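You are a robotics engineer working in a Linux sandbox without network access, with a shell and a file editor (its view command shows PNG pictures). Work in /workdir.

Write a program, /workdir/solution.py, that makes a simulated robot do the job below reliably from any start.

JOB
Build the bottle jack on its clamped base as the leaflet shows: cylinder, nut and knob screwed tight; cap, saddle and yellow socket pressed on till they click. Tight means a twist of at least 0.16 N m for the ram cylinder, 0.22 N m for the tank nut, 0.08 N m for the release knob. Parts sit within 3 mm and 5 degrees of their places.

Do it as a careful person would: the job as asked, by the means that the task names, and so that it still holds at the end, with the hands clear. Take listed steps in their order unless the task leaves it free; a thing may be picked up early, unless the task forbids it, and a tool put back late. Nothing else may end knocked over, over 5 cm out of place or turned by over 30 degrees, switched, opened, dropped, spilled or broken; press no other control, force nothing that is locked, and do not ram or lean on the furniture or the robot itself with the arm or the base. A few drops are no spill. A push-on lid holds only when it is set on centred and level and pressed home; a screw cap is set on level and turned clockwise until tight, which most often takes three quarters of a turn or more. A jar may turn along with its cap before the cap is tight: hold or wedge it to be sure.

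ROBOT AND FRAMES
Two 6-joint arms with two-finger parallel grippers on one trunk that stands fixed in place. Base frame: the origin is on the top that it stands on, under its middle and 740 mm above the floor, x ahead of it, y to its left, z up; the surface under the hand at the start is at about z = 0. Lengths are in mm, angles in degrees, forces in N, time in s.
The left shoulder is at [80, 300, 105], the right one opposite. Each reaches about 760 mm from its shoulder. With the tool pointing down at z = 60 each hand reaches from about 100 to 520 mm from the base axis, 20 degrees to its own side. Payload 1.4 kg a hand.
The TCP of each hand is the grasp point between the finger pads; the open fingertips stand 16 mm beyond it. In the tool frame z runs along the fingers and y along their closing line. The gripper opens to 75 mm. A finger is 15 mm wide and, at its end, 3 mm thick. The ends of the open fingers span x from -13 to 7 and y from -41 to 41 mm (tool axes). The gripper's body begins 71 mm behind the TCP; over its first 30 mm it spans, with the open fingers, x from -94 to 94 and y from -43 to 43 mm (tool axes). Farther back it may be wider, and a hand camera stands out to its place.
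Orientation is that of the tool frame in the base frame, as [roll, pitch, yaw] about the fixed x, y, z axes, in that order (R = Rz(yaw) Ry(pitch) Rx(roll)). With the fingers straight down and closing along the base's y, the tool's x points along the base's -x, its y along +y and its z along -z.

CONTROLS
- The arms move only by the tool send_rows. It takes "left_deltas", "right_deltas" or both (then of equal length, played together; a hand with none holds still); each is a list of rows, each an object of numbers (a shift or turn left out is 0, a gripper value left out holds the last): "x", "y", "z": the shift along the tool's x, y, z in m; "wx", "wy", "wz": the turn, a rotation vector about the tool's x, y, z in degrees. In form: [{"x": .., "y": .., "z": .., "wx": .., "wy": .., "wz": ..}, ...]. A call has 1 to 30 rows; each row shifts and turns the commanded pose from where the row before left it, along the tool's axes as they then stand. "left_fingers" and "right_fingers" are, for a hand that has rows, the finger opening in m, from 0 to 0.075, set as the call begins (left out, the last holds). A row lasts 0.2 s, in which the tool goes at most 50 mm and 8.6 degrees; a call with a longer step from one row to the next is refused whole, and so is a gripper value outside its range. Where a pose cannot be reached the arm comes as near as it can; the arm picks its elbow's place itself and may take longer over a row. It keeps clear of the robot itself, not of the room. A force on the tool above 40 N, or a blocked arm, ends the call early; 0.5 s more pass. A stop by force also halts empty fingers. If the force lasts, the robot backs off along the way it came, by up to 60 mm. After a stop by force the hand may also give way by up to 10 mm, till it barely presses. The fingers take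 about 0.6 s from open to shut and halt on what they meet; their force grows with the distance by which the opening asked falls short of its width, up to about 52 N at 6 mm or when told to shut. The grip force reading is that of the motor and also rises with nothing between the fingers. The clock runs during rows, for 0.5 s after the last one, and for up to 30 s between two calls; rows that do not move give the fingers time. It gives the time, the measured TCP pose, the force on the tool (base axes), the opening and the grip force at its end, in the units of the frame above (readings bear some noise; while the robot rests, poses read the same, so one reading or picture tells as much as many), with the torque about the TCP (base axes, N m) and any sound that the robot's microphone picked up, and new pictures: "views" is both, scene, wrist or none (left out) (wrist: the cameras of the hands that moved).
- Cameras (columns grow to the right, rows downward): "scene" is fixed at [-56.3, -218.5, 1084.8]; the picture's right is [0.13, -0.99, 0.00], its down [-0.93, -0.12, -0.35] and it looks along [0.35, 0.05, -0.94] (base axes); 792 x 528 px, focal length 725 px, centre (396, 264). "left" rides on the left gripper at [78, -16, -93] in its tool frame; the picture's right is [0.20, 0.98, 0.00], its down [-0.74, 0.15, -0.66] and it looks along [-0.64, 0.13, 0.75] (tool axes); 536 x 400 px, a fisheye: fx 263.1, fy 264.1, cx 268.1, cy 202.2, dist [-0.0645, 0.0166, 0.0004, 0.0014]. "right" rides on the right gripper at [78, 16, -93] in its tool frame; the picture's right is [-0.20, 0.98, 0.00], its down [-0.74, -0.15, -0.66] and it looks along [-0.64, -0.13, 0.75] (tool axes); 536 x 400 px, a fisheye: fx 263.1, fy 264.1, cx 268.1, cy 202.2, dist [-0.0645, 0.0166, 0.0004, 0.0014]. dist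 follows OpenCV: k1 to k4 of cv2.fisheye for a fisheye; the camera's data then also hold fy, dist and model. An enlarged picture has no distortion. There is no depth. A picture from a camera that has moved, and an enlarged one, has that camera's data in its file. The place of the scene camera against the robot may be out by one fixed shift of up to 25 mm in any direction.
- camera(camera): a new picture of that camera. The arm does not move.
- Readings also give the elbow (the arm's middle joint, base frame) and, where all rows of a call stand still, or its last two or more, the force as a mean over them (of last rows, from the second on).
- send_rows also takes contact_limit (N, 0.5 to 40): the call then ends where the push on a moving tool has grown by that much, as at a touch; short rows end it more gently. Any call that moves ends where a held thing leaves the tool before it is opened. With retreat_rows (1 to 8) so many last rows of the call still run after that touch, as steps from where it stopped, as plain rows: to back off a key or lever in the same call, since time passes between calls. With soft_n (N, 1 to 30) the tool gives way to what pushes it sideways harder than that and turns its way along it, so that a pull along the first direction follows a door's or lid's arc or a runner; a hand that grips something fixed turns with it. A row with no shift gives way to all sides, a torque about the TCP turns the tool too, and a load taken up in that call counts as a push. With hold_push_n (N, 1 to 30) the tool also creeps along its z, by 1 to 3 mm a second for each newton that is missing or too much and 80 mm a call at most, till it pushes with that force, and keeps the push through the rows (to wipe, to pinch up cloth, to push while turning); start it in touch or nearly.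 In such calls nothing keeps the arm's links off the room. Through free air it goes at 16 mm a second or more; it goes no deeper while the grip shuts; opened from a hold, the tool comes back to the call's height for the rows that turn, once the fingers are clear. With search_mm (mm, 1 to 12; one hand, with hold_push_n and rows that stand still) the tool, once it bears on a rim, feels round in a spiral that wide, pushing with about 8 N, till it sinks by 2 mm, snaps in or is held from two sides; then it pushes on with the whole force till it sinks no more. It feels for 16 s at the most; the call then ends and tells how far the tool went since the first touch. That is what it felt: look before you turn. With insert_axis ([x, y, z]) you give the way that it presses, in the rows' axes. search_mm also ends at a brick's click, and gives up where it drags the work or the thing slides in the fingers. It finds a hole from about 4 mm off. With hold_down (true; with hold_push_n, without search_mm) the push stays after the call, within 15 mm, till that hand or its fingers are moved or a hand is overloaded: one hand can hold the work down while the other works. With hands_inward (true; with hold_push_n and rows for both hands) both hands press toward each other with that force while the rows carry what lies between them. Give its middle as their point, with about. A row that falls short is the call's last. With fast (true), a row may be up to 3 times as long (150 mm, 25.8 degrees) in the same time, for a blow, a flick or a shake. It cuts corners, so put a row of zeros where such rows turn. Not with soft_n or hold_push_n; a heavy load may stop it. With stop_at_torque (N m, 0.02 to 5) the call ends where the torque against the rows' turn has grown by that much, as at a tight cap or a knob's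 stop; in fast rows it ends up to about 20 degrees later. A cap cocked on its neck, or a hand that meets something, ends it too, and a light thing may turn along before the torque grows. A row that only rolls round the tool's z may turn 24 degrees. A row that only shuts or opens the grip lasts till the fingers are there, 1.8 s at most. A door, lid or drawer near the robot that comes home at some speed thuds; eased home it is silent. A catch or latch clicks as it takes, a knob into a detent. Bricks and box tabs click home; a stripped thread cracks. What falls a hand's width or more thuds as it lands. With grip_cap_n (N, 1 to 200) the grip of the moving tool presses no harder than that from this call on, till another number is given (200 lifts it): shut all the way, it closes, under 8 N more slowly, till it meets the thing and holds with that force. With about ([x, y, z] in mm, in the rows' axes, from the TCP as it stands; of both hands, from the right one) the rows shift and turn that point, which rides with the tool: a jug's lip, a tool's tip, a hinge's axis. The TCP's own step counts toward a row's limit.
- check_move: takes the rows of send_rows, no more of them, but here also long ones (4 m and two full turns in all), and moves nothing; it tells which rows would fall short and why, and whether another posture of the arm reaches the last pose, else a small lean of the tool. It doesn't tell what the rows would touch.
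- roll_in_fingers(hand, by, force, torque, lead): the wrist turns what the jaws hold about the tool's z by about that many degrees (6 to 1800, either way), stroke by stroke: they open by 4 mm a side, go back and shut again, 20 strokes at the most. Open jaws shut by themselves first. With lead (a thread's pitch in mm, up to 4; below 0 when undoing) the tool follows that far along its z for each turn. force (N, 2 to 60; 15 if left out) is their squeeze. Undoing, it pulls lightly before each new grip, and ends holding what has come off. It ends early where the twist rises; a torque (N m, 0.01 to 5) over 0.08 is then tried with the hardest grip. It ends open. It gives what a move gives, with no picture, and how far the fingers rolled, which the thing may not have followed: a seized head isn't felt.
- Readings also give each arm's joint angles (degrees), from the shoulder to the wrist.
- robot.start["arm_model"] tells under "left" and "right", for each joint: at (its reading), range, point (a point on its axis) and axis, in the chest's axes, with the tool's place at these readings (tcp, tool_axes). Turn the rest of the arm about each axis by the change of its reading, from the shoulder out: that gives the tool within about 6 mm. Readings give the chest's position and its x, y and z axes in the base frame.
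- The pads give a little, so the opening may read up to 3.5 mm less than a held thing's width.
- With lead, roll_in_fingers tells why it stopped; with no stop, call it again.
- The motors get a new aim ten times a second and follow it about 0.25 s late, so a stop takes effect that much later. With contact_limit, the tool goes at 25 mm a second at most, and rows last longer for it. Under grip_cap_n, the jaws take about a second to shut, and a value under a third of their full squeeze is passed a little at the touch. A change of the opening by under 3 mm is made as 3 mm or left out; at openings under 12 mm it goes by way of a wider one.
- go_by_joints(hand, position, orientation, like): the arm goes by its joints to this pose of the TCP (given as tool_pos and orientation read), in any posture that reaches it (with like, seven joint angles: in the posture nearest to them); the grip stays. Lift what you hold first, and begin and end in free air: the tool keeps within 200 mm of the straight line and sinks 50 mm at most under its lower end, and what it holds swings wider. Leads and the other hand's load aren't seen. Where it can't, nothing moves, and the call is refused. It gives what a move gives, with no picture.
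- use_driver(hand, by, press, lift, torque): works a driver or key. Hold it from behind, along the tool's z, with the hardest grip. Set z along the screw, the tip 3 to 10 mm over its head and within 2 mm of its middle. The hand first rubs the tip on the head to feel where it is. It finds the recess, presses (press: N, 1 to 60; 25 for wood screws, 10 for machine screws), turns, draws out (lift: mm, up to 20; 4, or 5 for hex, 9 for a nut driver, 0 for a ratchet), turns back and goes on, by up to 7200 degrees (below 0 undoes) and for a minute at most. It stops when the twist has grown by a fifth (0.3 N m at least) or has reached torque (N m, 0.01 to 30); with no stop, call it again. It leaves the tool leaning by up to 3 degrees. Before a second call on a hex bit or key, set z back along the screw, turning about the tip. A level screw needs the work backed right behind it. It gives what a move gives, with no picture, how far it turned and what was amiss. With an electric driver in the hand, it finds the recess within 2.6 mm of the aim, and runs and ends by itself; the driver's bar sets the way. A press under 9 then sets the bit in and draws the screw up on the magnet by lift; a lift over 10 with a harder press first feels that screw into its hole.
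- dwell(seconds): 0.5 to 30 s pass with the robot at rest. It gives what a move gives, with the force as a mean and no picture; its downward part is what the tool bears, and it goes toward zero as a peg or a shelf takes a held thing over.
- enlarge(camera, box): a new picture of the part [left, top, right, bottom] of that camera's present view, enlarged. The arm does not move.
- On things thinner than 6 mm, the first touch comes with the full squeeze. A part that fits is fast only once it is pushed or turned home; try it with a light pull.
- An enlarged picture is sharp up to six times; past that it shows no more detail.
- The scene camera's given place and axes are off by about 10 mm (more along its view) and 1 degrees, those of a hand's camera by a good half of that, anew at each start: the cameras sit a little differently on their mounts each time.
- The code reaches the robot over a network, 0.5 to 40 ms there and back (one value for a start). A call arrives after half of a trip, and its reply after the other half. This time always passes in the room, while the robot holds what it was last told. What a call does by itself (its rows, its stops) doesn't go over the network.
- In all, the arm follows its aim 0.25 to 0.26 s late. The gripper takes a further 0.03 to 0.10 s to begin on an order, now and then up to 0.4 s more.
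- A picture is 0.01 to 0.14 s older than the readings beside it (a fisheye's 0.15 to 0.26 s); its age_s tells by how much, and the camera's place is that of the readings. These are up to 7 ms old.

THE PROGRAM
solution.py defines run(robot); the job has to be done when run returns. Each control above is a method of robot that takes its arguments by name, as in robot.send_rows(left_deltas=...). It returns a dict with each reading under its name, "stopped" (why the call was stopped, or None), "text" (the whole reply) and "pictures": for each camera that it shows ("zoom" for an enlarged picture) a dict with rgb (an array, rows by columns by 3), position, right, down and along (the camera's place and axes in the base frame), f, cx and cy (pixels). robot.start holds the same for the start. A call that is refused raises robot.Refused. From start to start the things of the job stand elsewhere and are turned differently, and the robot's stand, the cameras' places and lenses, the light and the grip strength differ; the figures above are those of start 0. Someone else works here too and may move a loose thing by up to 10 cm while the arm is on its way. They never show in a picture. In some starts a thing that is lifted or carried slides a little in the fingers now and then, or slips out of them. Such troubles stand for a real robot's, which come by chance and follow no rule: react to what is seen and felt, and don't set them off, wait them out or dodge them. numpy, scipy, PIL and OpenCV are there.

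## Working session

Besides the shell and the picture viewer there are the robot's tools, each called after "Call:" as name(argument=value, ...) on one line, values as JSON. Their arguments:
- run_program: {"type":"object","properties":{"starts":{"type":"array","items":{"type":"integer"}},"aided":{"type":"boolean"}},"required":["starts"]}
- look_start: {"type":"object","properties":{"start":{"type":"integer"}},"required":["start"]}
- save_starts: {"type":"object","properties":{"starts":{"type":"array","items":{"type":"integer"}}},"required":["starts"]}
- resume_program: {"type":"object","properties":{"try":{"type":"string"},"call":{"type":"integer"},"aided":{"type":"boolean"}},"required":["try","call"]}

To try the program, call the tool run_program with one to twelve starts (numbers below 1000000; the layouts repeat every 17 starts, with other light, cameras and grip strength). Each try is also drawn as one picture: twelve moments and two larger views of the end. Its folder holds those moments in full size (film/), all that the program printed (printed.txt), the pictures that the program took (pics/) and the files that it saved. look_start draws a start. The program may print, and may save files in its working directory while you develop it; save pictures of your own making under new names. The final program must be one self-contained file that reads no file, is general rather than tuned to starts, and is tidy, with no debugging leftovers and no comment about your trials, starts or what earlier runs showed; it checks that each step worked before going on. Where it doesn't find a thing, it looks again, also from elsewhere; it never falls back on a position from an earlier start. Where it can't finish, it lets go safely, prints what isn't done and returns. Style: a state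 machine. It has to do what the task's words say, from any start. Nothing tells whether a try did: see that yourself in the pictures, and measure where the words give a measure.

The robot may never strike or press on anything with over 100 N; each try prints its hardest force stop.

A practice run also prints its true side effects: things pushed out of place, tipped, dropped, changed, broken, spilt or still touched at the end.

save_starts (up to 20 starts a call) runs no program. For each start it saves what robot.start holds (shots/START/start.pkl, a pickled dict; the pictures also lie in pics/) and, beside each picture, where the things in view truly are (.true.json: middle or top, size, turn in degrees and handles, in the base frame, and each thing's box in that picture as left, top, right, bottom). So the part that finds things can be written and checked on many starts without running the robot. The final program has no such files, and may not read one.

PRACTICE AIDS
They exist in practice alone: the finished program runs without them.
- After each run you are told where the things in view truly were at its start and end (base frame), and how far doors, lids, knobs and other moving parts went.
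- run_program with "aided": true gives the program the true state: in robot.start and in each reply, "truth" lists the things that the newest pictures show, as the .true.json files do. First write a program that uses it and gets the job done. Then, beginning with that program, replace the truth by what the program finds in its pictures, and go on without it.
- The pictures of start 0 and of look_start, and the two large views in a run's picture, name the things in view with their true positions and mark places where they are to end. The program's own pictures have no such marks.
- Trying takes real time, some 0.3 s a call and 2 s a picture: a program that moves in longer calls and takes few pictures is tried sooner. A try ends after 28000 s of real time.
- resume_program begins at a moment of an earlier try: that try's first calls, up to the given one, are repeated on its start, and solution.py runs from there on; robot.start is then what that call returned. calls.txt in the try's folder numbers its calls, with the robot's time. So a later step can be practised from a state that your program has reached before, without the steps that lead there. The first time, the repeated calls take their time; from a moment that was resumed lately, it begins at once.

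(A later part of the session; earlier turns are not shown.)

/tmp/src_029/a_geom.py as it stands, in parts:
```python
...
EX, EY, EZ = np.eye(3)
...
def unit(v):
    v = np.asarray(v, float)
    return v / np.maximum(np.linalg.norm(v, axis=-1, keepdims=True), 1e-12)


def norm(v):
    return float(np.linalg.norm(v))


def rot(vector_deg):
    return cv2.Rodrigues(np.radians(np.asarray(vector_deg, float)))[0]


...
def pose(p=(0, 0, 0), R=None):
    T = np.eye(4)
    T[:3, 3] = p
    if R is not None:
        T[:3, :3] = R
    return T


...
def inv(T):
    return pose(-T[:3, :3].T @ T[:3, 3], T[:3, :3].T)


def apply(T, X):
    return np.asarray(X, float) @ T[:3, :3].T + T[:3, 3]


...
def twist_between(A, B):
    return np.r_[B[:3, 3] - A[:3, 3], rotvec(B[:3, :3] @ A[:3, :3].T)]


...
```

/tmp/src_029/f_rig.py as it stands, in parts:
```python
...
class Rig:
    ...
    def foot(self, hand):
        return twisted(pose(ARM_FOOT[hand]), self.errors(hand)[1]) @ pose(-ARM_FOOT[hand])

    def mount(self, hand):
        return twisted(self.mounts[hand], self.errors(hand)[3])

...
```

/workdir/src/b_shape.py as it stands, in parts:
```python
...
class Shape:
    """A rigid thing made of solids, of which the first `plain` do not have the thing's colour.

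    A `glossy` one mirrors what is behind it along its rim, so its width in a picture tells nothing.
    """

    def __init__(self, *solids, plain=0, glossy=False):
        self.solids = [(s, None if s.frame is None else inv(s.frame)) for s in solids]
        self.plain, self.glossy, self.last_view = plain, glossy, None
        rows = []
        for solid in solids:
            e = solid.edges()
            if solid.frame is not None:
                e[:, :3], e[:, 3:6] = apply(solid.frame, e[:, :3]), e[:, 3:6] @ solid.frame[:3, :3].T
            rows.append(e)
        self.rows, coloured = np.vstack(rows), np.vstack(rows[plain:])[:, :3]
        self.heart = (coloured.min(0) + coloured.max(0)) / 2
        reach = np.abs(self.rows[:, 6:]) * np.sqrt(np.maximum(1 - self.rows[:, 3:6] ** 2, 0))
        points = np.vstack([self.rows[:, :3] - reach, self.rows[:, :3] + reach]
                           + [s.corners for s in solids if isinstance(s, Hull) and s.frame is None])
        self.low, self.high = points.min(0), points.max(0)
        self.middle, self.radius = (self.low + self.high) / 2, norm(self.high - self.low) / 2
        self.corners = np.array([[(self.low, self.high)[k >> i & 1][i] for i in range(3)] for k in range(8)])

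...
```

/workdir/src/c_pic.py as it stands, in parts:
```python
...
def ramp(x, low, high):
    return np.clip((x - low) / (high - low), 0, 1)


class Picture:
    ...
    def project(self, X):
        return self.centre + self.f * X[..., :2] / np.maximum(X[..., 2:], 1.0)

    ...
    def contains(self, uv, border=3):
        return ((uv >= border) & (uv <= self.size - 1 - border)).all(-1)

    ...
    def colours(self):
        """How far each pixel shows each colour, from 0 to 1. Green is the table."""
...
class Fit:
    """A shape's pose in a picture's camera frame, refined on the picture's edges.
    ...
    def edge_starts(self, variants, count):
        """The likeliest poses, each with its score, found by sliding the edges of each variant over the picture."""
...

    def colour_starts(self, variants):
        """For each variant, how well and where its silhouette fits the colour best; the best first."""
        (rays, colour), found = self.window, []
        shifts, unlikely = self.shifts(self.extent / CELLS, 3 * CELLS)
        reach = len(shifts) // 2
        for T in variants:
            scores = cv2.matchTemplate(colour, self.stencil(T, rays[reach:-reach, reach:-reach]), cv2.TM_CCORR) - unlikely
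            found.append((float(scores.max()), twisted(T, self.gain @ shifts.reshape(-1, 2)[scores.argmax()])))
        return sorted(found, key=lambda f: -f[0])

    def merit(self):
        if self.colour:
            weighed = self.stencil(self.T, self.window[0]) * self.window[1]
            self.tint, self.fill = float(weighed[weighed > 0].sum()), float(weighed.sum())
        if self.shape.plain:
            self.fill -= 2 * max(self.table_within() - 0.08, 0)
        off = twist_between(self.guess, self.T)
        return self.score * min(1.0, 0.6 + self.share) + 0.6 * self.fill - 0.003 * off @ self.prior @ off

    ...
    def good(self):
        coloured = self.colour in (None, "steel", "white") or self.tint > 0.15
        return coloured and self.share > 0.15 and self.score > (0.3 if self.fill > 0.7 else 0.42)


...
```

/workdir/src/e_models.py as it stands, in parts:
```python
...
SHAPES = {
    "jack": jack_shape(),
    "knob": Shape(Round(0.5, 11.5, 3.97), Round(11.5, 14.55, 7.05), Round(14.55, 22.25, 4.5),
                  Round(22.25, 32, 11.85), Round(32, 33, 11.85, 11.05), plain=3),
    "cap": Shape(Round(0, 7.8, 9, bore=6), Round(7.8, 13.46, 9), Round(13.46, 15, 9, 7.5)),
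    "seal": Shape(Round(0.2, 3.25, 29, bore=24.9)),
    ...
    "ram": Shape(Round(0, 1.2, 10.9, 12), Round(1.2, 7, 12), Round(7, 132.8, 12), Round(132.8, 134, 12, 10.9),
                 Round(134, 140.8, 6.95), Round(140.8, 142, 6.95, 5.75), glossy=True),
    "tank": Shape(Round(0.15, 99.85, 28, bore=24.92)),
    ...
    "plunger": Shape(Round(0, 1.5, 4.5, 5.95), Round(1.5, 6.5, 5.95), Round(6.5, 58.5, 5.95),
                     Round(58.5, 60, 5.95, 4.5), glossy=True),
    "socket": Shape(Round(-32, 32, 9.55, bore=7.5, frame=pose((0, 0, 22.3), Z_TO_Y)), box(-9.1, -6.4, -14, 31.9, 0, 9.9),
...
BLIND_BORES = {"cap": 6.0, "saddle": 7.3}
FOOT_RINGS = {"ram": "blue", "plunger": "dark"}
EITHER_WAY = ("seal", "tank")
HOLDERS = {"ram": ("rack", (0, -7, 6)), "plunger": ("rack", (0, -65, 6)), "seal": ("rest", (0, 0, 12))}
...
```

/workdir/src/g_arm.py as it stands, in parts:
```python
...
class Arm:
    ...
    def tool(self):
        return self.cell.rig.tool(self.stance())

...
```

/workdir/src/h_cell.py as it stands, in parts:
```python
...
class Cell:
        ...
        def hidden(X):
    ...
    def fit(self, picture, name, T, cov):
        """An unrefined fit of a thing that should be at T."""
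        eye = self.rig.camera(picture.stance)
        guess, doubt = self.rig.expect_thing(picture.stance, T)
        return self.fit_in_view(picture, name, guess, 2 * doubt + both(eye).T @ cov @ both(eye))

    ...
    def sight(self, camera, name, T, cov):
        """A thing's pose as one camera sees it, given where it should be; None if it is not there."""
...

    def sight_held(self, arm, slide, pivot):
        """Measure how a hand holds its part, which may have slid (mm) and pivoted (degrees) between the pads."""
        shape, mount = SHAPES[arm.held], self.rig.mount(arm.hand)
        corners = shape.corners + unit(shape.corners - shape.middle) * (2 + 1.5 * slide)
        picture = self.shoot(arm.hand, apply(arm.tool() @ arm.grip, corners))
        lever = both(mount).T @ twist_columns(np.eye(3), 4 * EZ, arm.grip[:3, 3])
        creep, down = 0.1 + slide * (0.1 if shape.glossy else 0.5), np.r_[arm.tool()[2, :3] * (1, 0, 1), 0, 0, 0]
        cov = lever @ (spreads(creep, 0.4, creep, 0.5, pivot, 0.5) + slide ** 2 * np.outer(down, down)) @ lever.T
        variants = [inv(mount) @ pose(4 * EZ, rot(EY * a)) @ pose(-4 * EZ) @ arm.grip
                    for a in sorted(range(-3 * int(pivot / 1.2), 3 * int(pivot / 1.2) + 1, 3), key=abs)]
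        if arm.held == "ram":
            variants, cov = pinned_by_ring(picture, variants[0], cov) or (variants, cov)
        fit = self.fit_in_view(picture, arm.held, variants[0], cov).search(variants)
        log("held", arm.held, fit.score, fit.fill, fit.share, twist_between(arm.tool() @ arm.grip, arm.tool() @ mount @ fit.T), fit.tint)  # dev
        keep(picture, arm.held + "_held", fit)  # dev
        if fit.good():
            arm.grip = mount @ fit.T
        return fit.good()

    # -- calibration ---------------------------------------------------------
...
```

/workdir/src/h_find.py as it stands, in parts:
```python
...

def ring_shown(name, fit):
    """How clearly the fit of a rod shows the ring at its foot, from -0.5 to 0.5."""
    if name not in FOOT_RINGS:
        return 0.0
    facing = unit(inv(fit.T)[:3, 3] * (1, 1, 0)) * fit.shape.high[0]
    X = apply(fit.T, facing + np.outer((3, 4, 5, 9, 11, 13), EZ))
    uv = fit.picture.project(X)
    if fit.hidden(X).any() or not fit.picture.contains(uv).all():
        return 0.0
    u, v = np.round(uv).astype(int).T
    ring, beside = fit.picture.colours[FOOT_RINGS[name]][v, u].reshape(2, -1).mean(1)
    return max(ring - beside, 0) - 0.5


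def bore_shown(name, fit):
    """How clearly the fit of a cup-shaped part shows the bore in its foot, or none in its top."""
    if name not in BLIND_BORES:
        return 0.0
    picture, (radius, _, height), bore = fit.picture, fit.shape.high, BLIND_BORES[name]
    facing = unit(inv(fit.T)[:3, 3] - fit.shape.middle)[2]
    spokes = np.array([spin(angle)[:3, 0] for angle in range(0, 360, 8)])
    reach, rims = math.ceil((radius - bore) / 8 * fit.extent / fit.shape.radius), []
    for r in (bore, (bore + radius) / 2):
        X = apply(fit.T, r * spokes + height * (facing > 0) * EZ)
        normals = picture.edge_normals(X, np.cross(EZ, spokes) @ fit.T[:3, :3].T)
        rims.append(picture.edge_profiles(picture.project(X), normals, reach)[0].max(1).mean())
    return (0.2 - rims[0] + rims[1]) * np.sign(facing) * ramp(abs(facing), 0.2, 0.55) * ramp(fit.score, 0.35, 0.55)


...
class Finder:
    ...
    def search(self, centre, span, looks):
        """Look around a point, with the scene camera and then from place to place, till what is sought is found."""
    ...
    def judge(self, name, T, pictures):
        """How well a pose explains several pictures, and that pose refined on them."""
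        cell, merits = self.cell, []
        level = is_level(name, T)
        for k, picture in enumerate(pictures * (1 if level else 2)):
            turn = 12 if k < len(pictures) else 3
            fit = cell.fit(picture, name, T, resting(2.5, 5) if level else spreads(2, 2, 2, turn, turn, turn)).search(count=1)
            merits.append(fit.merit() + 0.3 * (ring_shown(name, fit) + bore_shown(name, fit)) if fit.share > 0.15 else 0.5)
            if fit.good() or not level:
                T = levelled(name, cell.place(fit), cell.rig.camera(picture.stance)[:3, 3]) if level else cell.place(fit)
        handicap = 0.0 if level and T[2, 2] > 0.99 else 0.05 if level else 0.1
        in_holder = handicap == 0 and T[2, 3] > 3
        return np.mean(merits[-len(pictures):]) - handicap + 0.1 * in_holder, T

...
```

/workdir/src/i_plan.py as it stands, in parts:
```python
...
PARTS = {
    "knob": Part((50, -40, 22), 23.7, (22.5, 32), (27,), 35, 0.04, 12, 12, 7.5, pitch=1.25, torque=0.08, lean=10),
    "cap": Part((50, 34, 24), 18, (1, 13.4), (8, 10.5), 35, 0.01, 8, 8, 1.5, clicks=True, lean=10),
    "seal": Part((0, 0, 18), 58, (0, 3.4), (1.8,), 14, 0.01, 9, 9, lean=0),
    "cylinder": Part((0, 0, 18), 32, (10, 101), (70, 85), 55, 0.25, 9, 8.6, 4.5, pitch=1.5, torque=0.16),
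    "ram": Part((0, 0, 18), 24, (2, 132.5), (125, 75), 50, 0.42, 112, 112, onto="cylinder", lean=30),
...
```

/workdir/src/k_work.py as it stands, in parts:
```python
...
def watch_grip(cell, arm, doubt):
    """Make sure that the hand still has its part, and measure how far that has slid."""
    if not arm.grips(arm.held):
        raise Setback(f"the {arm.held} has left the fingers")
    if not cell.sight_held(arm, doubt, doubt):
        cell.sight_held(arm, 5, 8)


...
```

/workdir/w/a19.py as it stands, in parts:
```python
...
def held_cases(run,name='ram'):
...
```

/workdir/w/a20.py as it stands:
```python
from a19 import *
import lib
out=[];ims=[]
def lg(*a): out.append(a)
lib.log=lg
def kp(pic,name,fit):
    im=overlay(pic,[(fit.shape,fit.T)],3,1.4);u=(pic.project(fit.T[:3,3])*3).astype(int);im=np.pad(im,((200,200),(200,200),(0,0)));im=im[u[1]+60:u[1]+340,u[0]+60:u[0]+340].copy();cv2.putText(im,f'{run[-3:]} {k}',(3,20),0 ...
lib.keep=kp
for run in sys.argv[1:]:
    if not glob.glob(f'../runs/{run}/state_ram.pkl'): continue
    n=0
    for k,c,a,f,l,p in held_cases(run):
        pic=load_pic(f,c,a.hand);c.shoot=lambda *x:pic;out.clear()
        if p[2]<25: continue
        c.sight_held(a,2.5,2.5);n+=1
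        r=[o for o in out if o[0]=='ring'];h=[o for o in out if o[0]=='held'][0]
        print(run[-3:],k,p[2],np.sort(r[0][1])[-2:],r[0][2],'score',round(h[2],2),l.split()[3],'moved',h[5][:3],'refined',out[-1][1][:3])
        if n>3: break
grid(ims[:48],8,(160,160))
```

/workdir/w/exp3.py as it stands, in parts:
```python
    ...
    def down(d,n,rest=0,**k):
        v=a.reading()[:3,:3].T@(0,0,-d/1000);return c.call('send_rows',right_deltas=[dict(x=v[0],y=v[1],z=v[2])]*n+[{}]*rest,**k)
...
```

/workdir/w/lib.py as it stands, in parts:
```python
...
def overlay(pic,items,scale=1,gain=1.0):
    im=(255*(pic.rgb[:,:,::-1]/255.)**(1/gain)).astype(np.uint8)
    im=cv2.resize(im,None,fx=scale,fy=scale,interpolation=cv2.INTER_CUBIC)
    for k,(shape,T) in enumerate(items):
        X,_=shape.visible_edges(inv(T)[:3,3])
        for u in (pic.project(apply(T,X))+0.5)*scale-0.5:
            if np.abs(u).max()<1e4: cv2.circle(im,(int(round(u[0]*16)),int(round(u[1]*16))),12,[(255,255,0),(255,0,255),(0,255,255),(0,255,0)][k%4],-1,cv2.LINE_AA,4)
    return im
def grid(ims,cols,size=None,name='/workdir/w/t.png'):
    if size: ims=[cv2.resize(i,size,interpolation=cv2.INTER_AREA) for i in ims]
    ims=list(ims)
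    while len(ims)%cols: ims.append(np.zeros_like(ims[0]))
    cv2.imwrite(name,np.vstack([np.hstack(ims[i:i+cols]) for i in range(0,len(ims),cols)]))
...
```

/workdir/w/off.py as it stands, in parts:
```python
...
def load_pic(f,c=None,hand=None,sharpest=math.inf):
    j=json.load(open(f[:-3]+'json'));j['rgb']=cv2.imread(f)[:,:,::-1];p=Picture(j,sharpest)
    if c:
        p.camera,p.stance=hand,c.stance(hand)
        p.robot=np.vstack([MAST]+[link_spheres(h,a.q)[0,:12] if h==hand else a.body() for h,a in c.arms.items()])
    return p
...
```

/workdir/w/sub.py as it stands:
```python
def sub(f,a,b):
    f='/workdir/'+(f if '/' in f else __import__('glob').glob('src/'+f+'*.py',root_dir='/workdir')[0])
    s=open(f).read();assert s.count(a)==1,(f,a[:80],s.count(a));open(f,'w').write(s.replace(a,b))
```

View /workdir/w/t.png

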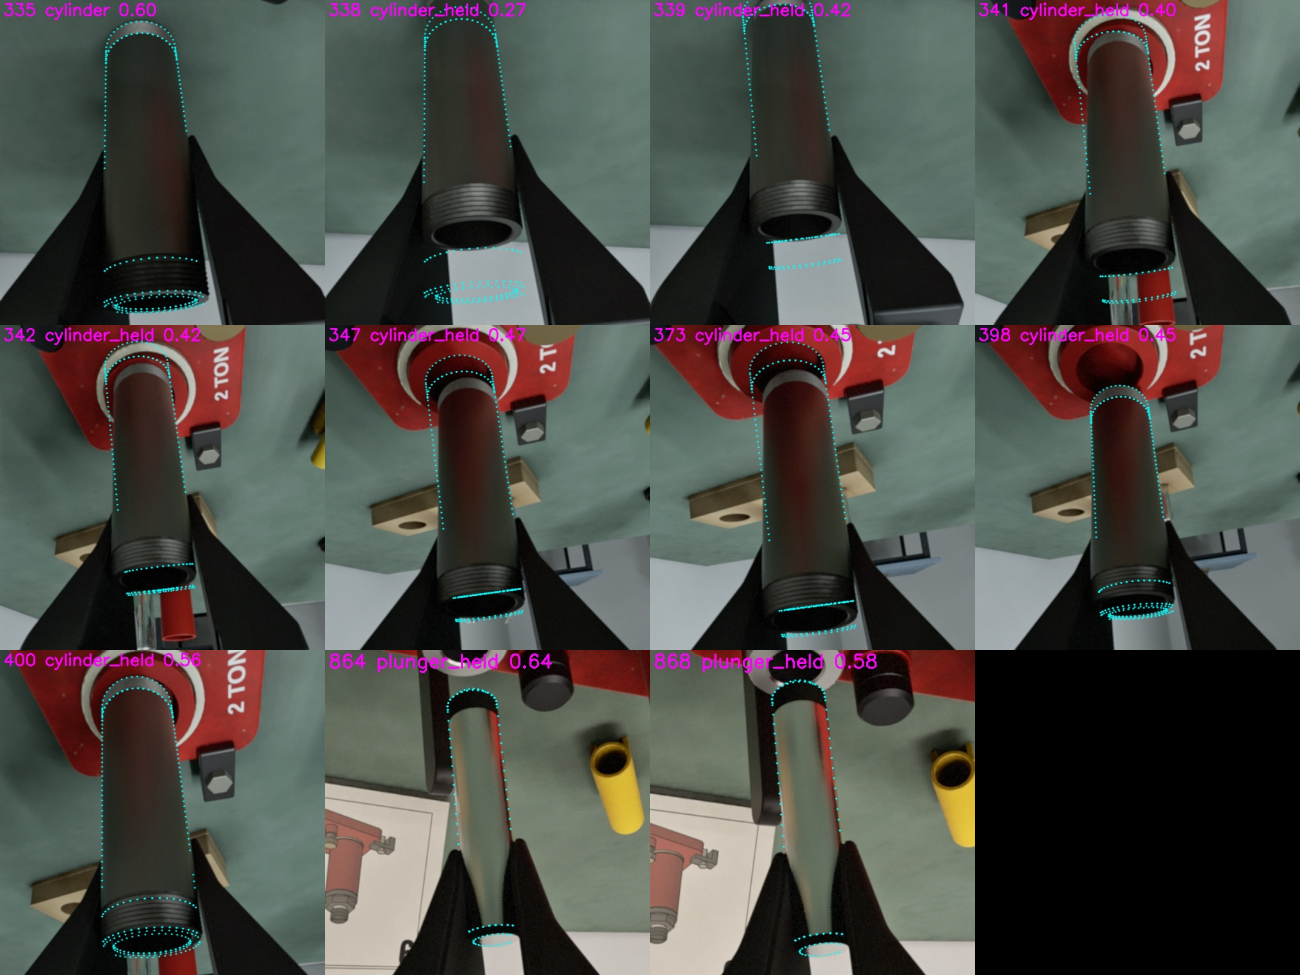

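```bash
cd /workdir/w; python3 - <<'E'
from sub import sub
import re
s=open('../src/h_find.py').read()
i=s.index('def ring_shown');j=s.index('def bore_shown')
open('../src/h_find.py','w').write(s[:i]+s[j:])
sub('h_f','0.3 * (ring_shown(name, fit) + bore_shown(name, fit)) if','0.3 * bore_shown(name, fit) if')
sub('e_m','''FOOT_RINGS = {"ram": "blue", "plunger": "dark"}
''','')
sub('e_m','6.95, 5.75), glossy=True)','6.95, 5.75), glossy=True, ring="blue")')
sub('e_m','5.95, 4.5), glossy=True)','5.95, 4.5), glossy=True, ring="dark")')
sub('b_s','''tells nothing.
    """

    def __init__(self, *solids, plain=0, glossy=False):''','''tells nothing.
    `ring` is the colour of a rod's sealing ring, which marks its foot.
    """

    def __init__(self, *solids, plain=0, glossy=False, ring=None):''')
sub('b_s','self.plain, self.glossy, self.last_view = plain, glossy, None','self.plain, self.glossy, self.ring, self.last_view = plain, glossy, ring, None')
sub('c_p','''    def colour_starts(self, variants):''','''    def ring_shown(self):
        """How clearly a rod's ring shows where it should, from -0.5 to 0.5; 0 if that place is out of sight."""
        facing = unit(inv(self.T)[:3, 3] * (1, 1, 0)) * self.shape.high[0]
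        X = apply(self.T, facing + np.outer((3.5, 4.5, 5.5, 8, 9.5, 11), EZ))
        uv = self.picture.project(X)
        if not self.shape.ring or self.hidden(X).any() or not self.picture.contains(uv).all():
            return 0.0
        u, v = np.round(uv).astype(int).T
        ring, beside = self.picture.colours[self.shape.ring][v, u].reshape(2, -1).mean(1)
        return max(ring - beside, 0) - 0.5

    def colour_starts(self, variants):''')
sub('c_p','''        return self.score * min(1.0, 0.6 + self.share) + 0.6 * self.fill - 0.003 * off @ self.prior @ off''','''        return self.score * min(1.0, 0.6 + self.share) + 0.6 * self.fill + 0.3 * self.ring_shown() - 0.003 * off @ self.prior @ off''')
sub('h_c','''    def sight_held(self, arm, slide, pivot):
        """Measure how a hand holds its part, which may have slid (mm) and pivoted (degrees) between the pads."""''','''    def sight_held(self, arm, slide, pivot, least=0.0):
        """Measure how a hand holds its part, which may have slid (mm) and pivoted (degrees) between the pads.

        Gives the fit's score, or 0 for a fit that is poor or below the `least` score, and that is not used.
        """''')
sub('h_c','creep, down = 0.1 + slide * (0.1','creep, down = 0.1 + min(slide, 5) * (0.1')
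sub('h_c','''        variants = [inv(mount) @ pose(4 * EZ, rot(EY * a)) @ pose(-4 * EZ) @ arm.grip
''','''        variants = [inv(mount) @ pose(4 * EZ + drop * down[:3], rot(EY * a)) @ pose(-4 * EZ) @ arm.grip
                    for drop in np.arange(0, 3 * slide, 5)
''')
sub('h_c','''        if fit.good():
            arm.grip = mount @ fit.T
        return fit.good()
''','''        if not fit.good() or fit.score < least:
            return 0.0
        arm.grip = mount @ fit.T
        return fit.score
''')
sub('h_c','variants[0], cov).search(variants)','variants[0], cov).search(variants, 3 + len(variants) // 15)')
sub('k_w','''    if not cell.sight_held(arm, doubt, doubt):
        cell.sight_held(arm, 5, 8)''','''    score = cell.sight_held(arm, doubt, doubt)
    if score < 0.5:
        cell.sight_held(arm, 10, 8, score + 0.06)''')
E
cat > a22.py <<'E'
from a19 import *
import lib
out=[]
lib.log=lambda *a:out.append(a)
name=sys.argv[1]
for run in sys.argv[2:]:
    o=[]
    for k,c,a,f,l,p in held_cases(run,name):
        pic=load_pic(f,c,a.hand);c.shoot=lambda *x:pic;out.clear();a.grips=lambda n:True;t=time.time();g=a.grip
        watch_grip(c,a,1.5);hs=[h for h in out if h[0]=='held']
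        o.append(f'{k} z{p[2]:.0f} '+'/'.join(f'{h[2]:.2f} {norm(h[5][:3]):.0f}' for h in hs)+f'={norm((a.grip-g)[:3,3]):.1f} ({l.split()[3]})')
    print(run[-3:],*o[:7],sep=' | ')
E
python3 a22.py plunger 032_start14{1,2,3,5,7,9}; time python3 a22.py cylinder 032_start151 032_start14{1,2,3,5,7,9}
```

```text
141 | 801 z41 0.80 1=1.0 (0.75) | 804 z74 0.73 0=0.2 (0.7) | 808 z63 0.65 1=0.7 (0.57) | 831 z23 0.55 1=1.1 (0.6)
142 | 839 z39 0.75 5=4.7 (0.74) | 842 z68 0.73 0=0.3 (0.68) | 846 z66 0.78 4=4.2 (0.67) | 875 z32 0.63 2=2.3 (0.58) | 882 z24 0.62 1=1.0 (0.63)
143 | 800 z40 0.77 0=0.3 (0.78) | 803 z76 0.76 1=0.7 (0.7) | 807 z63 0.69 1=0.8 (0.62) | 816 z59 0.62 3=3.2 (0.47) | 820 z60 0.49 4/0.63 3=6.4 (0.51) | 824 z61 0.66 3=2.8 (0.48) | 828 z61 0.66 3=2.7 (0.48)
145 | 906 z40 0.75 0=0.4 (0.7) | 909 z75 0.71 0=0.1 (0.67) | 913 z64 0.63 1=0.8 (0.56) | 935 z24 0.49 1/0.25 15=0.5 (0.52)
147 | 862 z36 0.71 2=1.7 (0.68) | 864 z77 0.68 1=0.8 (0.64) | 868 z67 0.62 1=0.7 (0.58) | 888 z24 0.42 1/0.41 6=0.0 (0.42)
149 | 850 z36 0.78 1=0.9 (0.8) | 853 z80 0.78 1=0.6 (0.73) | 858 z66 0.76 1=0.6 (0.72) | 877 z24 0.56 1=0.6 (0.6)
151 | 338 z21 0.29 6/0.65 20=20.1 (0.27) | 339 z21 0.27 7/0.61 20=20.5 (0.42) | 341 z40 0.42 6/0.61 19=19.1 (0.4) | 342 z40 0.39 6/0.59 19=19.5 (0.42) | 346 z29 0.43 4/0.44 0=3.8 (0.36) | 347 z29 0.47 4/0.46 4=3.8 (0.47) | 373 z27 0.43 2/0.42 6=2.2 (0.45)
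141 | 352 z22 0.65 1=0.9 (0.63) | 355 z47 0.66 1=0.7 (0.65) | 360 z33 0.67 0=0.4 (0.68) | 372 z23 0.64 1=1.4 (0.64)
142 | 376 z20 0.69 1=1.1 (0.7) | 378 z43 0.67 4=4.2 (0.67) | 382 z31 0.68 1=1.0 (0.68) | 393 z23 0.67 2=1.6 (0.66)
143 | 377 z20 0.70 1=0.8 (0.7) | 379 z43 0.70 1=0.7 (0.71) | 383 z30 0.71 1=0.6 (0.71) | 395 z23 0.70 2=2.2 (0.71)
145 | 456 z23 0.66 1=0.7 (0.67) | 458 z41 0.65 1=0.6 (0.64) | 462 z31 0.64 1=0.5 (0.65) | 484 z23 0.63 2=2.4 (0.63)
147 | 347 z18 0.59 1=0.5 (0.58) | 349 z42 0.56 1=1.3 (0.58) | 353 z32 0.52 4=3.8 (0.59) | 370 z23 0.50 2=2.0 (0.5)
149 | 368 z18 0.71 1=0.5 (0.71) | 370 z41 0.67 1=0.8 (0.66) | 374 z30 0.67 1=0.7 (0.68) | 392 z23 0.67 1=1.4 (0.66)
real	0m17.227s
user	0m17.151s
sys	0m0.217s
```

```bash
cd /workdir/w; python3 - <<'E'
from sub import sub
sub('c_p','starts = [T for _, T in self.edge_starts(variants, count)]','starts = [T for _, T in self.edge_starts(variants, count)] + variants[:count > 1]')
E
cat > a23.py <<'E'
from a19 import *
import lib
out=[]
lib.log=lambda *a:out.append(a)
for name in ('knob','cap','seal','cylinder','ram','tank','saddle','plunger'):
  n=w=0;o=[]
  for run in sys.argv[1:]:
    for k,c,a,f,l,p in held_cases(run,name):
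        pic=load_pic(f,c,a.hand,6*norm(apply(inv(c.rig.mount(a.hand))@a.grip,SHAPES[name].middle)));c.shoot=lambda *x:pic;out.clear();a.grips=lambda n:True;g=a.tool()@a.grip
        if p[2]-PARTS[name].seat[2]<PARTS[name].fine+1 and norm(p[:2]-PARTS[name].seat[:2])<6: continue
        watch_grip(c,a,2);hs=[h for h in out if h[0]=='held'];n+=1;w+=len(hs)>1
        d=norm((a.tool()@a.grip-g)[:3,3]-np.array(l.split("[")[2].split()[:3],float))
        if d>1.8: o.append(f'{run[-3:]}:{k} z{p[2]:.0f} '+'/'.join(f'{h[2]:.2f}' for h in hs)+f' d{d:.1f} ({l.split()[3]})')
  print(name,n,w,*o,sep=' | ',flush=True)
E
time python3 a23.py 032_start14{1,2,3,4,5,7,8,9} 032_start15{0,1,2}
```

```text
knob | 40 | 9 | 145:146 z51 0.56/0.48 d2.4 (0.46) | 148:87 z50 0.54/0.42 d23.0 (0.55) | 148:235 z22 0.30/0.50 d2.7 (0.59)
cap | 33 | 1
seal | 32 | 0
cylinder | 41 | 10 | 147:353 z32 0.53 d3.7 (0.59) | 151:338 z21 0.39/0.65 d17.5 (0.27) | 151:339 z21 0.29/0.61 d19.0 (0.42) | 151:341 z40 0.42/0.61 d24.8 (0.4) | 151:342 z40 0.39/0.59 d17.5 (0.42) | 151:346 z29 0.43/0.45 d2.4 (0.36) | 151:347 z29 0.41/0.48 d3.7 (0.47) | 151:388 z28 0.41/0.50 d8.8 (0.41) | 151:393 z28 0.40/0.47 d17.3 (0.4) | 151:397 z35 0.35/0.43 d11.5 (0.41) | 151:398 z35 0.37/0.48 d11.9 (0.45) | 151:404 z29 0.62 d1.9 (0.6)
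ram | 33 | 0 | 147:480 z135 0.64 d1.9 (0.67)
tank | 33 | 0
saddle | 33 | 0
plunger | 40 | 1 | 142:842 z68 0.72 d4.0 (0.68) | 142:846 z66 0.80 d4.2 (0.67) | 143:807 z63 0.66 d3.4 (0.62) | 143:820 z60 0.48/0.62 d2.7 (0.51) | 143:828 z61 0.65 d2.8 (0.48)
real	1m3.368s
user	1m2.528s
sys	0m0.800s
```

```bash
cd /workdir/w; python3 - <<'E'
from a19 import *
import lib
ims=[]
def kp(pic,name,fit): ims.append(overlay(pic,[(fit.shape,fit.T)],1,1.5))
lib.keep=kp
m=Fit.merit
def mm(s):
    r=m(s);print('   ',round(s.score,2),round(s.fill,2),round(s.share,2),round(r,3),twist_between(s.guess,s.T));return r
Fit.merit=mm
for k,c,a,f,l,p in held_cases('032_start147','cylinder'):
    if k==353:
        pic=load_pic(f,c,a.hand);c.shoot=lambda *x:pic;g=a.grip
        for d in (0.7,2): a.grip=g;c.sight_held(a,d,d)
grid(ims,2,(600,600))
E
```

```text
    0.52 0.17 0.82 0.61 [-0.84 -0.13 -0.37 -0.22 -0.18 -0.39]
    0.52 0.17 0.82 0.61 [-0.84 -0.13 -0.37 -0.22 -0.18 -0.39]
    0.59 0.16 0.75 0.681 [-0.72 -0.23 -0.36  0.08 -0.08 -0.09]
held cylinder 0.59 0.16 0.75 [ 0.63 -0.54 -0.09 -0.1  -0.1  -0.02] 0.51
    0.47 0.14 0.76 0.511 [-1.25 -4.85 -4.72  6.27 -0.87 -0.28]
    0.49 0.17 0.82 0.564 [-0.85  0.39 -0.75 -1.54 -0.2  -0.58]
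    0.52 0.19 0.75 0.578 [-0.68  0.17 -3.64  4.78 -0.69 -0.06]
    0.49 0.17 0.82 0.564 [-0.85  0.39 -0.75 -1.54 -0.2  -0.58]
    0.53 0.19 0.74 0.612 [-0.8   0.28 -3.67  4.52 -0.72 -0.34]
held cylinder 0.53 0.19 0.74 [ 0.36 -3.23  1.91 -4.59  0.18 -0.15] 0.52
```

View /workdir/w/t.png

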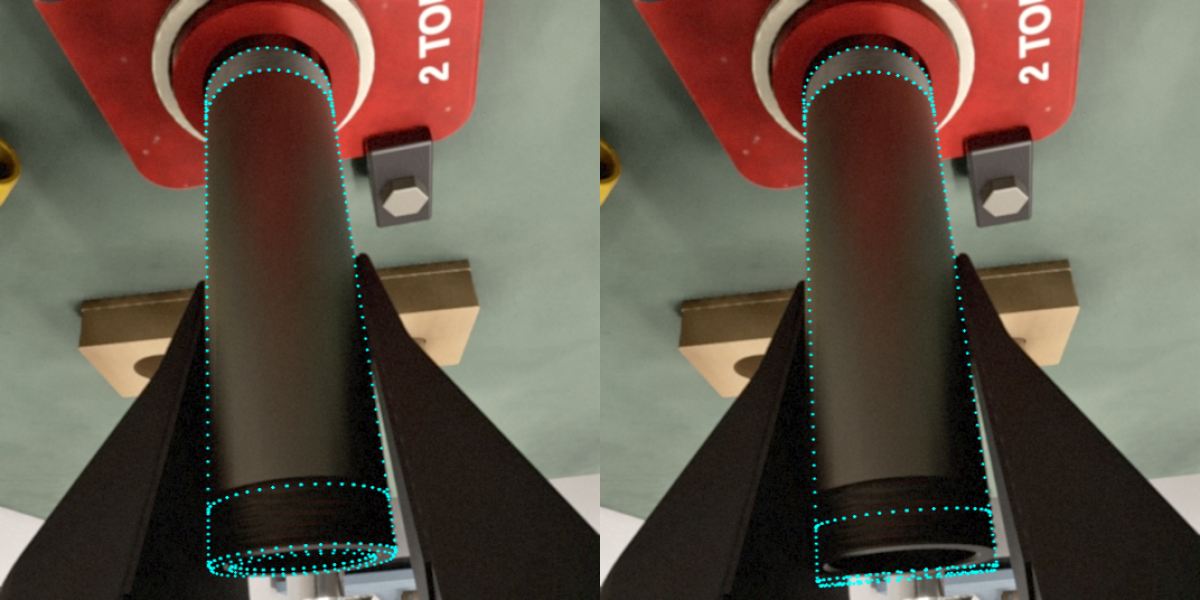

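```bash
cd /workdir/w; python3 - <<'E'
from sub import sub
sub('k_w','''    score = cell.sight_held(arm, doubt, doubt)
    if score < 0.5:
        cell.sight_held(arm, 10, 8, score + 0.06)''','''    score = cell.sight_held(arm, 0.7)
    if doubt:
        score = max(score, cell.sight_held(arm, doubt, score))
    if score < 0.5:
        cell.sight_held(arm, 10, score + 0.06)''')
sub('k_w','''def watch_grip(cell, arm, doubt):
    """Make sure that the hand still has its part, and measure how far that has slid."""''','''def watch_grip(cell, arm, doubt=0.0):
    """Make sure that the hand still has its part, and measure how far that has slid; a larger slip has to fit better."""''')
sub('k_w','watch_grip(cell, arm, 0.7)','watch_grip(cell, arm)')
sub('k_w','cell.sight_held(arm, 1, 1)','cell.sight_held(arm, 1)')
sub('h_c','''    def sight_held(self, arm, slide, pivot, least=0.0):
        """Measure how a hand holds its part, which may have slid (mm) and pivoted (degrees) between the pads.
''','''    def sight_held(self, arm, slide, least=0.0):
        """Measure how a hand holds its part, which may have slid between the pads by so many mm, and pivoted.
''')
sub('h_c','''        shape, mount = SHAPES[arm.held], self.rig.mount(arm.hand)
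''','''        shape, mount, pivot = SHAPES[arm.held], self.rig.mount(arm.hand), min(slide, 8)
''')
sub('h_f','''        return np.mean(merits[-len(pictures):]) - handicap + 0.1 * in_holder, T''','''        sunken = ramp(apply(T, SHAPES[name].rows[:, :3])[:, 2].min(), -4, -12)
        return np.mean(merits[-len(pictures):]) - handicap + 0.1 * in_holder - 0.3 * sunken, T''')
E
sed -i 's/sight_held(a,\([0-9.]*\),[0-9.]*)/sight_held(a,\1)/' a19.py a20.py
python3 a23.py 032_start14{1,2,3,4,5,7,9} 032_start15{0,2}; cd ..; w/lg 032_start153 66 140 | cut -c1-175 | grep -v examine
```

```text
knob | 30 | 30 | 145:146 z51 0.45/0.56/0.48 d2.4 (0.46)
cap | 27 | 27
seal | 26 | 26
cylinder | 27 | 27
ram | 27 | 27 | 147:480 z135 0.64/0.65 d1.8 (0.67)
tank | 27 | 27
saddle | 27 | 27
plunger | 34 | 34 | 142:842 z68 0.72/0.71 d4.0 (0.68) | 142:846 z66 0.79/0.80 d4.2 (0.67) | 143:807 z63 0.66/0.66 d3.3 (0.62) | 143:820 z60 0.28/0.48/0.62 d2.7 (0.51) | 143:828 z61 0.54/0.65 d2.7 (0.48)
66 > l 18 131.3 [-63.7 -244.7 90.1] tilt [34.5 -3.8] F [0.3 0.2 0.4] L [-0.7 1.3 0.4] Tz 0.0 w 75.0 0.0
67 locate nut left [(1.27, [106.0, 37.0, -0.0], 0), (0.52, [91.0, 46.0, 28.0], 115), (0.47, [106.0, 23.0, 30.0], 115), (0.45, [103.0, 53.0, 29.0], 115)]
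67 STATE next_part None
67 SNAPSHOT knob 67
67 STATE locate knob
69 > l 18 137.0 [-425.1 -193.2 314.] tilt [-29. 21.6] F [0.7 -0.8 -2.9] L [-1. 0.1 2.4] Tz -0.03 w 75.0 0.0
70 > r 16 140.7 [211.9 -107. 92.9] tilt [-34.9 -3.1] F [1. -0.6 1.] L [-0.9 -0.9 -1.3] Tz 0.03 w 75.0 0.0
71 locate knob right [(1.15, [256.0, -111.0, -0.0], 0), (0.72, [273.0, -83.0, 4.0], 68), (0.7, [265.0, -79.0, 4.0], 68), (0.63, [279.0, -90.0, 3.0], 68)]
72 > r 13 144.8 [138.6 -122.1 108.5] tilt [8.6 4.5] F [0.1 -0.6 -0.4] L [0. 0.2 1.] Tz 0.01 w 75.0 0.0
73 locate knob right [(1.17, [256.0, -111.0, 0.0], 0), (0.46, [282.0, -129.0, 3.0], 68), (0.45, [265.0, -79.0, 4.0], 68), (0.4, [273.0, -83.0, 4.0], 68)]
73 STATE plan knob
73 PLAN knob -1.11 [('right', 10, np.float64(37.0), [328.0, -5.0, 22.0], 0, np.int64(120))] False
73 STATE take knob
74 > r 3 cap=200 fingers=0.04 149.4 [138.3 -122.1 108.5] tilt [8.8 4.7] F [-0.6 -1.1 -0.7] L [0. -0.2 0.7] Tz 0.03 w 40.0 0.0
75 > r 17 153.4 [157.2 -118.8 61.7] tilt [-6.7 7.2] F [1. 1.5 0.3] L [-0.7 -1. 0.3] Tz -0.02 w 40.0 0.1
76 sight right knob 0.61 0.93 1.0 [1.1 1.71 -0.38 0.18 -0.19 0.02] 0.94
77 > r 4 154.8 [155.7 -116.8 49.5] tilt [-7.1 7.7] F [-0.4 0.4 1.1] L [-0.3 0.2 -0.6] Tz -0.05 w 40.0 0.1
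78 sight right knob 0.59 0.93 1.0 [0.18 0.4 -0.42 0.08 -0.1 0.02] 0.95
79 > r 6 156.6 [153.7 -114.3 40.] tilt [-7.2 7.7] F [-0. -0.4 1.] L [-0.8 -0.3 -1.8] Tz -0.02 w 40.0 0.1
80 > r 3 157.8 [154.4 -115. 36.4] tilt [-7.1 7.7] F [-0.2 -0.7 0.9] L [-0.5 0.2 -1.7] Tz -0.03 w 40.0 0.1
81 > r 3 cap=35 fingers=0.0 159.5 [154.6 -115.9 35.7] tilt [-7. 7.3] F [-0.7 -1. 0.2] L [0.5 0.3 -1.] Tz 0.0 w 22.7 30.0
82 sight right knob 0.62 0.67 0.79 [0.49 0.44 -0.16 -0.24 -0.34 -0.03] 0.9
83 > r 3 160.7 [151.8 -112.9 -1.] tilt [-0. -0.6] F [-1.4 -1. 0.1] L [0.2 0.4 0.6] Tz 0.0 w 22.7 30.3
84 > r 6 162.8 [150.4 -112.4 19.5] tilt [0.3 -0.7] F [-0.3 -0.9 -1.2] L [-0.6 -0.4 1.1] Tz 0.0 w 0.0 19.5 stopped in row 6 (right hand): the held thing left the tool; the comm
84 SETBACK take stopped in row 6 (right hand): the held thing left the tool; the commanded pose is now the measured one
84 STATE recover knob
85 > r 0 seconds=1 164.4 [150.4 -112.4 19.5] tilt [0.3 -0.7] F [0.3 0. 0.3] L [0. 0. 0.] Tz -0.03 w 0.0 19.2
85 STATE locate knob
86 STATE seek knob
87 wide scene
88 > r 21 169.5 [195. -208.5 247.9] tilt [-20.5 27.] F [0.6 -1. -0.9] L [0.3 -0.2 0.2] Tz 0.02 w 0.0 19.1
89 wide right
91 > r 14 173.6 [511.6 -198.8 327.8] tilt [31.6 23.2] F [1. 0.6 0.1] L [0.5 0.2 1.1] Tz -0.04 w 0.0 19.3
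92 > l 25 179.1 [-30. -26.3 226.2] tilt [23.4 -0.4] F [-0.3 0.9 -0.2] L [0.4 -1.8 0.8] Tz -0.01 w 75.0 0.1
93 wide left
95 > l 25 185.3 [-425.5 -191.3 314.9] tilt [-28.8 22.] F [0.6 0. 1.3] L [-2.9 -0.3 1.5] Tz -0.01 w 75.0 0.0
96 > r 30 192.1 [142.5 -51.2 185.6] tilt [-50.3 -8.3] F [-0.5 0.7 2.1] L [-0.2 2. -2.4] Tz -0.02 w 0.0 19.5
97 > r 5 193.6 [141. -52.1 182.3] tilt [-50.7 -9.2] F [-0.5 -0.1 0.2] L [0.7 0.5 0.7] Tz 0.02 w 0.0 19.4
98 wide right
100 > r 30 200.9 [520.5 -189.3 334.5] tilt [31.5 23.2] F [1.6 -1.3 2.5] L [-8.2 9.5 -5.7] Tz -0.01 w 0.0 19.5
101 > r 5 202.4 [510.5 -196.4 330.8] tilt [31.8 23.4] F [0.3 0.4 1.3] L [-1.3 -0.5 -1.8] Tz -0.03 w 0.0 19.2
102 > l 25 208.0 [-30.4 -21.8 227.8] tilt [23.5 -0.2] F [-1.4 1.5 -1.7] L [-3.6 -1.7 -0.8] Tz 0.05 w 75.0 0.1
103 wide left
105 wide scene
107 > l 10 212.0 [-70.2 6.4 246.5] tilt [7.7 23.7] F [1.7 -1.3 2.] L [-0.7 0.6 1.3] Tz -0.01 w 75.0 0.0
108 wide left
110 > l 28 218.7 [-425.9 -193.4 315.1] tilt [-29.1 21.7] F [1. -0.2 0.7] L [-0.8 -0.7 1.3] Tz 0.0 w 75.0 0.0
111 > r 22 223.6 [-15.2 -251.8 206.2] tilt [-43.2 2.] F [0.5 -0.2 1.5] L [0.5 0.9 -1.4] Tz 0.0 w 0.0 19.7
112 wide right
113 > r 12 227.0 [165.4 -135.1 100.7] tilt [-2.7 16.] F [-0.5 0.5 -0.3] L [2.6 -0.6 -0.4] Tz 0.0 w 0.0 19.9
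114 locate knob right [(0.77, [254.0, -109.0, 3.0], 68), (0.27, [250.0, -119.0, 4.0], 68)]
115 > r 16 231.4 [215.9 -84.8 82.1] tilt [-32.6 -13.1] F [-1.8 0.4 -0.1] L [1.3 -0.9 1.3] Tz 0.04 w 0.0 19.4
116 locate knob right [(0.92, [252.0, -109.0, 3.0], 68), (0.71, [263.0, -118.0, -10.0], 25), (0.65, [269.0, -122.0, -18.0], 4), (0.49, [248.0, -115.0, 3.0], 68)]
116 STATE locate knob
118 > r 4 237.1 [217.3 -85.1 82.1] tilt [-32.7 -13.1] F [1.7 0.1 -0.4] L [0.1 0. 1.3] Tz 0.03 w 0.0 19.6
119 locate knob right [(1.03, [252.0, -109.0, 3.0], 68), (0.72, [248.0, -115.0, 3.0], 68), (0.71, [263.0, -101.0, 3.0], 68), (0.69, [267.0, -124.0, 33.0], 180)]
120 > r 16 241.7 [191.9 -137.8 94.2] tilt [-17.9 19.4] F [0.1 -0.8 0.3] L [-0.3 -0.4 -0.4] Tz -0.01 w 0.0 19.0
121 locate knob right [(0.94, [254.0, -109.0, 3.0], 68), (0.57, [263.0, -117.0, -11.0], 26), (0.48, [272.0, -117.0, -12.0], 18), (0.46, [263.0, -101.0, 3.0], 68)]
121 STATE plan knob
121 PLAN knob -2.95 [('right', 40, np.float64(35.0), [328.0, -5.0, 22.0], 0, np.int64(120))] False
121 STATE take knob
122 > r 3 cap=200 fingers=0.04 247.9 [191.6 -138. 94.3] tilt [-17.6 19.6] F [0.9 -0.5 0.4] L [-0. -0.5 -0.4] Tz -0.01 w 40.0 0.0
123 > r 9 250.2 [185.6 -89.6 49.2] tilt [-25.3 -13.7] F [-2. 0.3 -0.4] L [0.9 -0.2 -0.6] Tz 0.0 w 40.0 0.0
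124 sight right knob 0.54 0.72 1.0 [-2.04 -0.43 -1.56 -0.06 -0.13 -0.18] 0.75
125 > r 5 251.8 [181.4 -92.1 34.4] tilt [-25.3 -13.3] F [-0.2 -0.4 1.1] L [-1.2 0.5 -1.4] Tz 0.01 w 40.0 0.0
126 sight right knob 0.6 0.69 1.0 [0.33 0.28 -1.07 -0.14 -0.21 -0.06] 0.71
127 > r 7 253.9 [175.8 -96.6 23.] tilt [-25.3 -13.2] F [1.3 -0.9 2.1] L [-0.9 1.7 -1.8] Tz 0.03 w 40.0 0.3
128 > r 3 255.0 [175. -96. 22.5] tilt [-25.4 -13.1] F [1.6 -2.6 3.7] L [-2.2 3.2 -4.1] Tz 0.06 w 40.0 0.1
129 > r 3 256.1 [174.6 -95.7 22.3] tilt [-25.4 -13.] F [3.5 -4. 5.6] L [-3.7 4.4 -6.2] Tz 0.08 w 40.2 0.4
130 > r 3 257.2 [174.4 -95.6 22.4] tilt [-25.4 -13.] F [4.6 -5.2 7.6] L [-5.4 5.4 -8.4] Tz 0.11 w 40.2 0.1
131 > r 4 258.6 [174.7 -96.8 23.1] tilt [-25.3 -13.2] F [0.5 -0.2 -0.5] L [0.9 0.6 -0.7] Tz 0.0 w 40.0 0.0
132 > r 3 cap=35 fingers=0.0 260.5 [174.4 -96.5 22.9] tilt [-25.4 -13.2] F [0.4 -0.1 -0.1] L [0.5 0.5 -0.5] Tz 0.01 w 22.7 30.8
133 sight right knob 0.59 0.52 0.82 [0.13 0.09 -0.34 0.07 0.08 0.32] 0.72
134 > r 3 261.7 [151.8 -117.6 0.8] tilt [35.8 39.1] F [-1.4 -0.3 -0.7] L [-0.3 0.3 0.7] Tz -0.01 w 22.7 31.0
135 > r 6 263.4 [152.3 -119. 18.3] tilt [35.7 39.2] F [-0. 0.3 -2.1] L [0.5 1. 3.9] Tz 0.01 w 22.7 30.5
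136 held knob 0.61 0.52 0.82 [-0.34 0.07 0.04 0.12 0.22 0.06] 0.73
136 STATE carry knob
137 > r 29 266.3 [136. -89.4 48.7] tilt [27.8 37.6] F [-0.6 0.4 0.2] L [35.7 100.7 9.1] Tz -0.02 w 0.0 12.3 stopped in row 8 (right hand): the held thing left the tool; the co
137 SETBACK carry stopped in row 8 (right hand): the held thing left the tool; the commanded pose is now the measured one
137 STATE recover knob
138 > r 0 seconds=1 267.8 [136. -89.4 48.7] tilt [27.8 37.6] F [0.3 0.1 -0.] L [0. 0. 0.] Tz 0.03 w 0.0 12.8
138 STATE locate knob
139 STATE seek knob
140 wide scene
```

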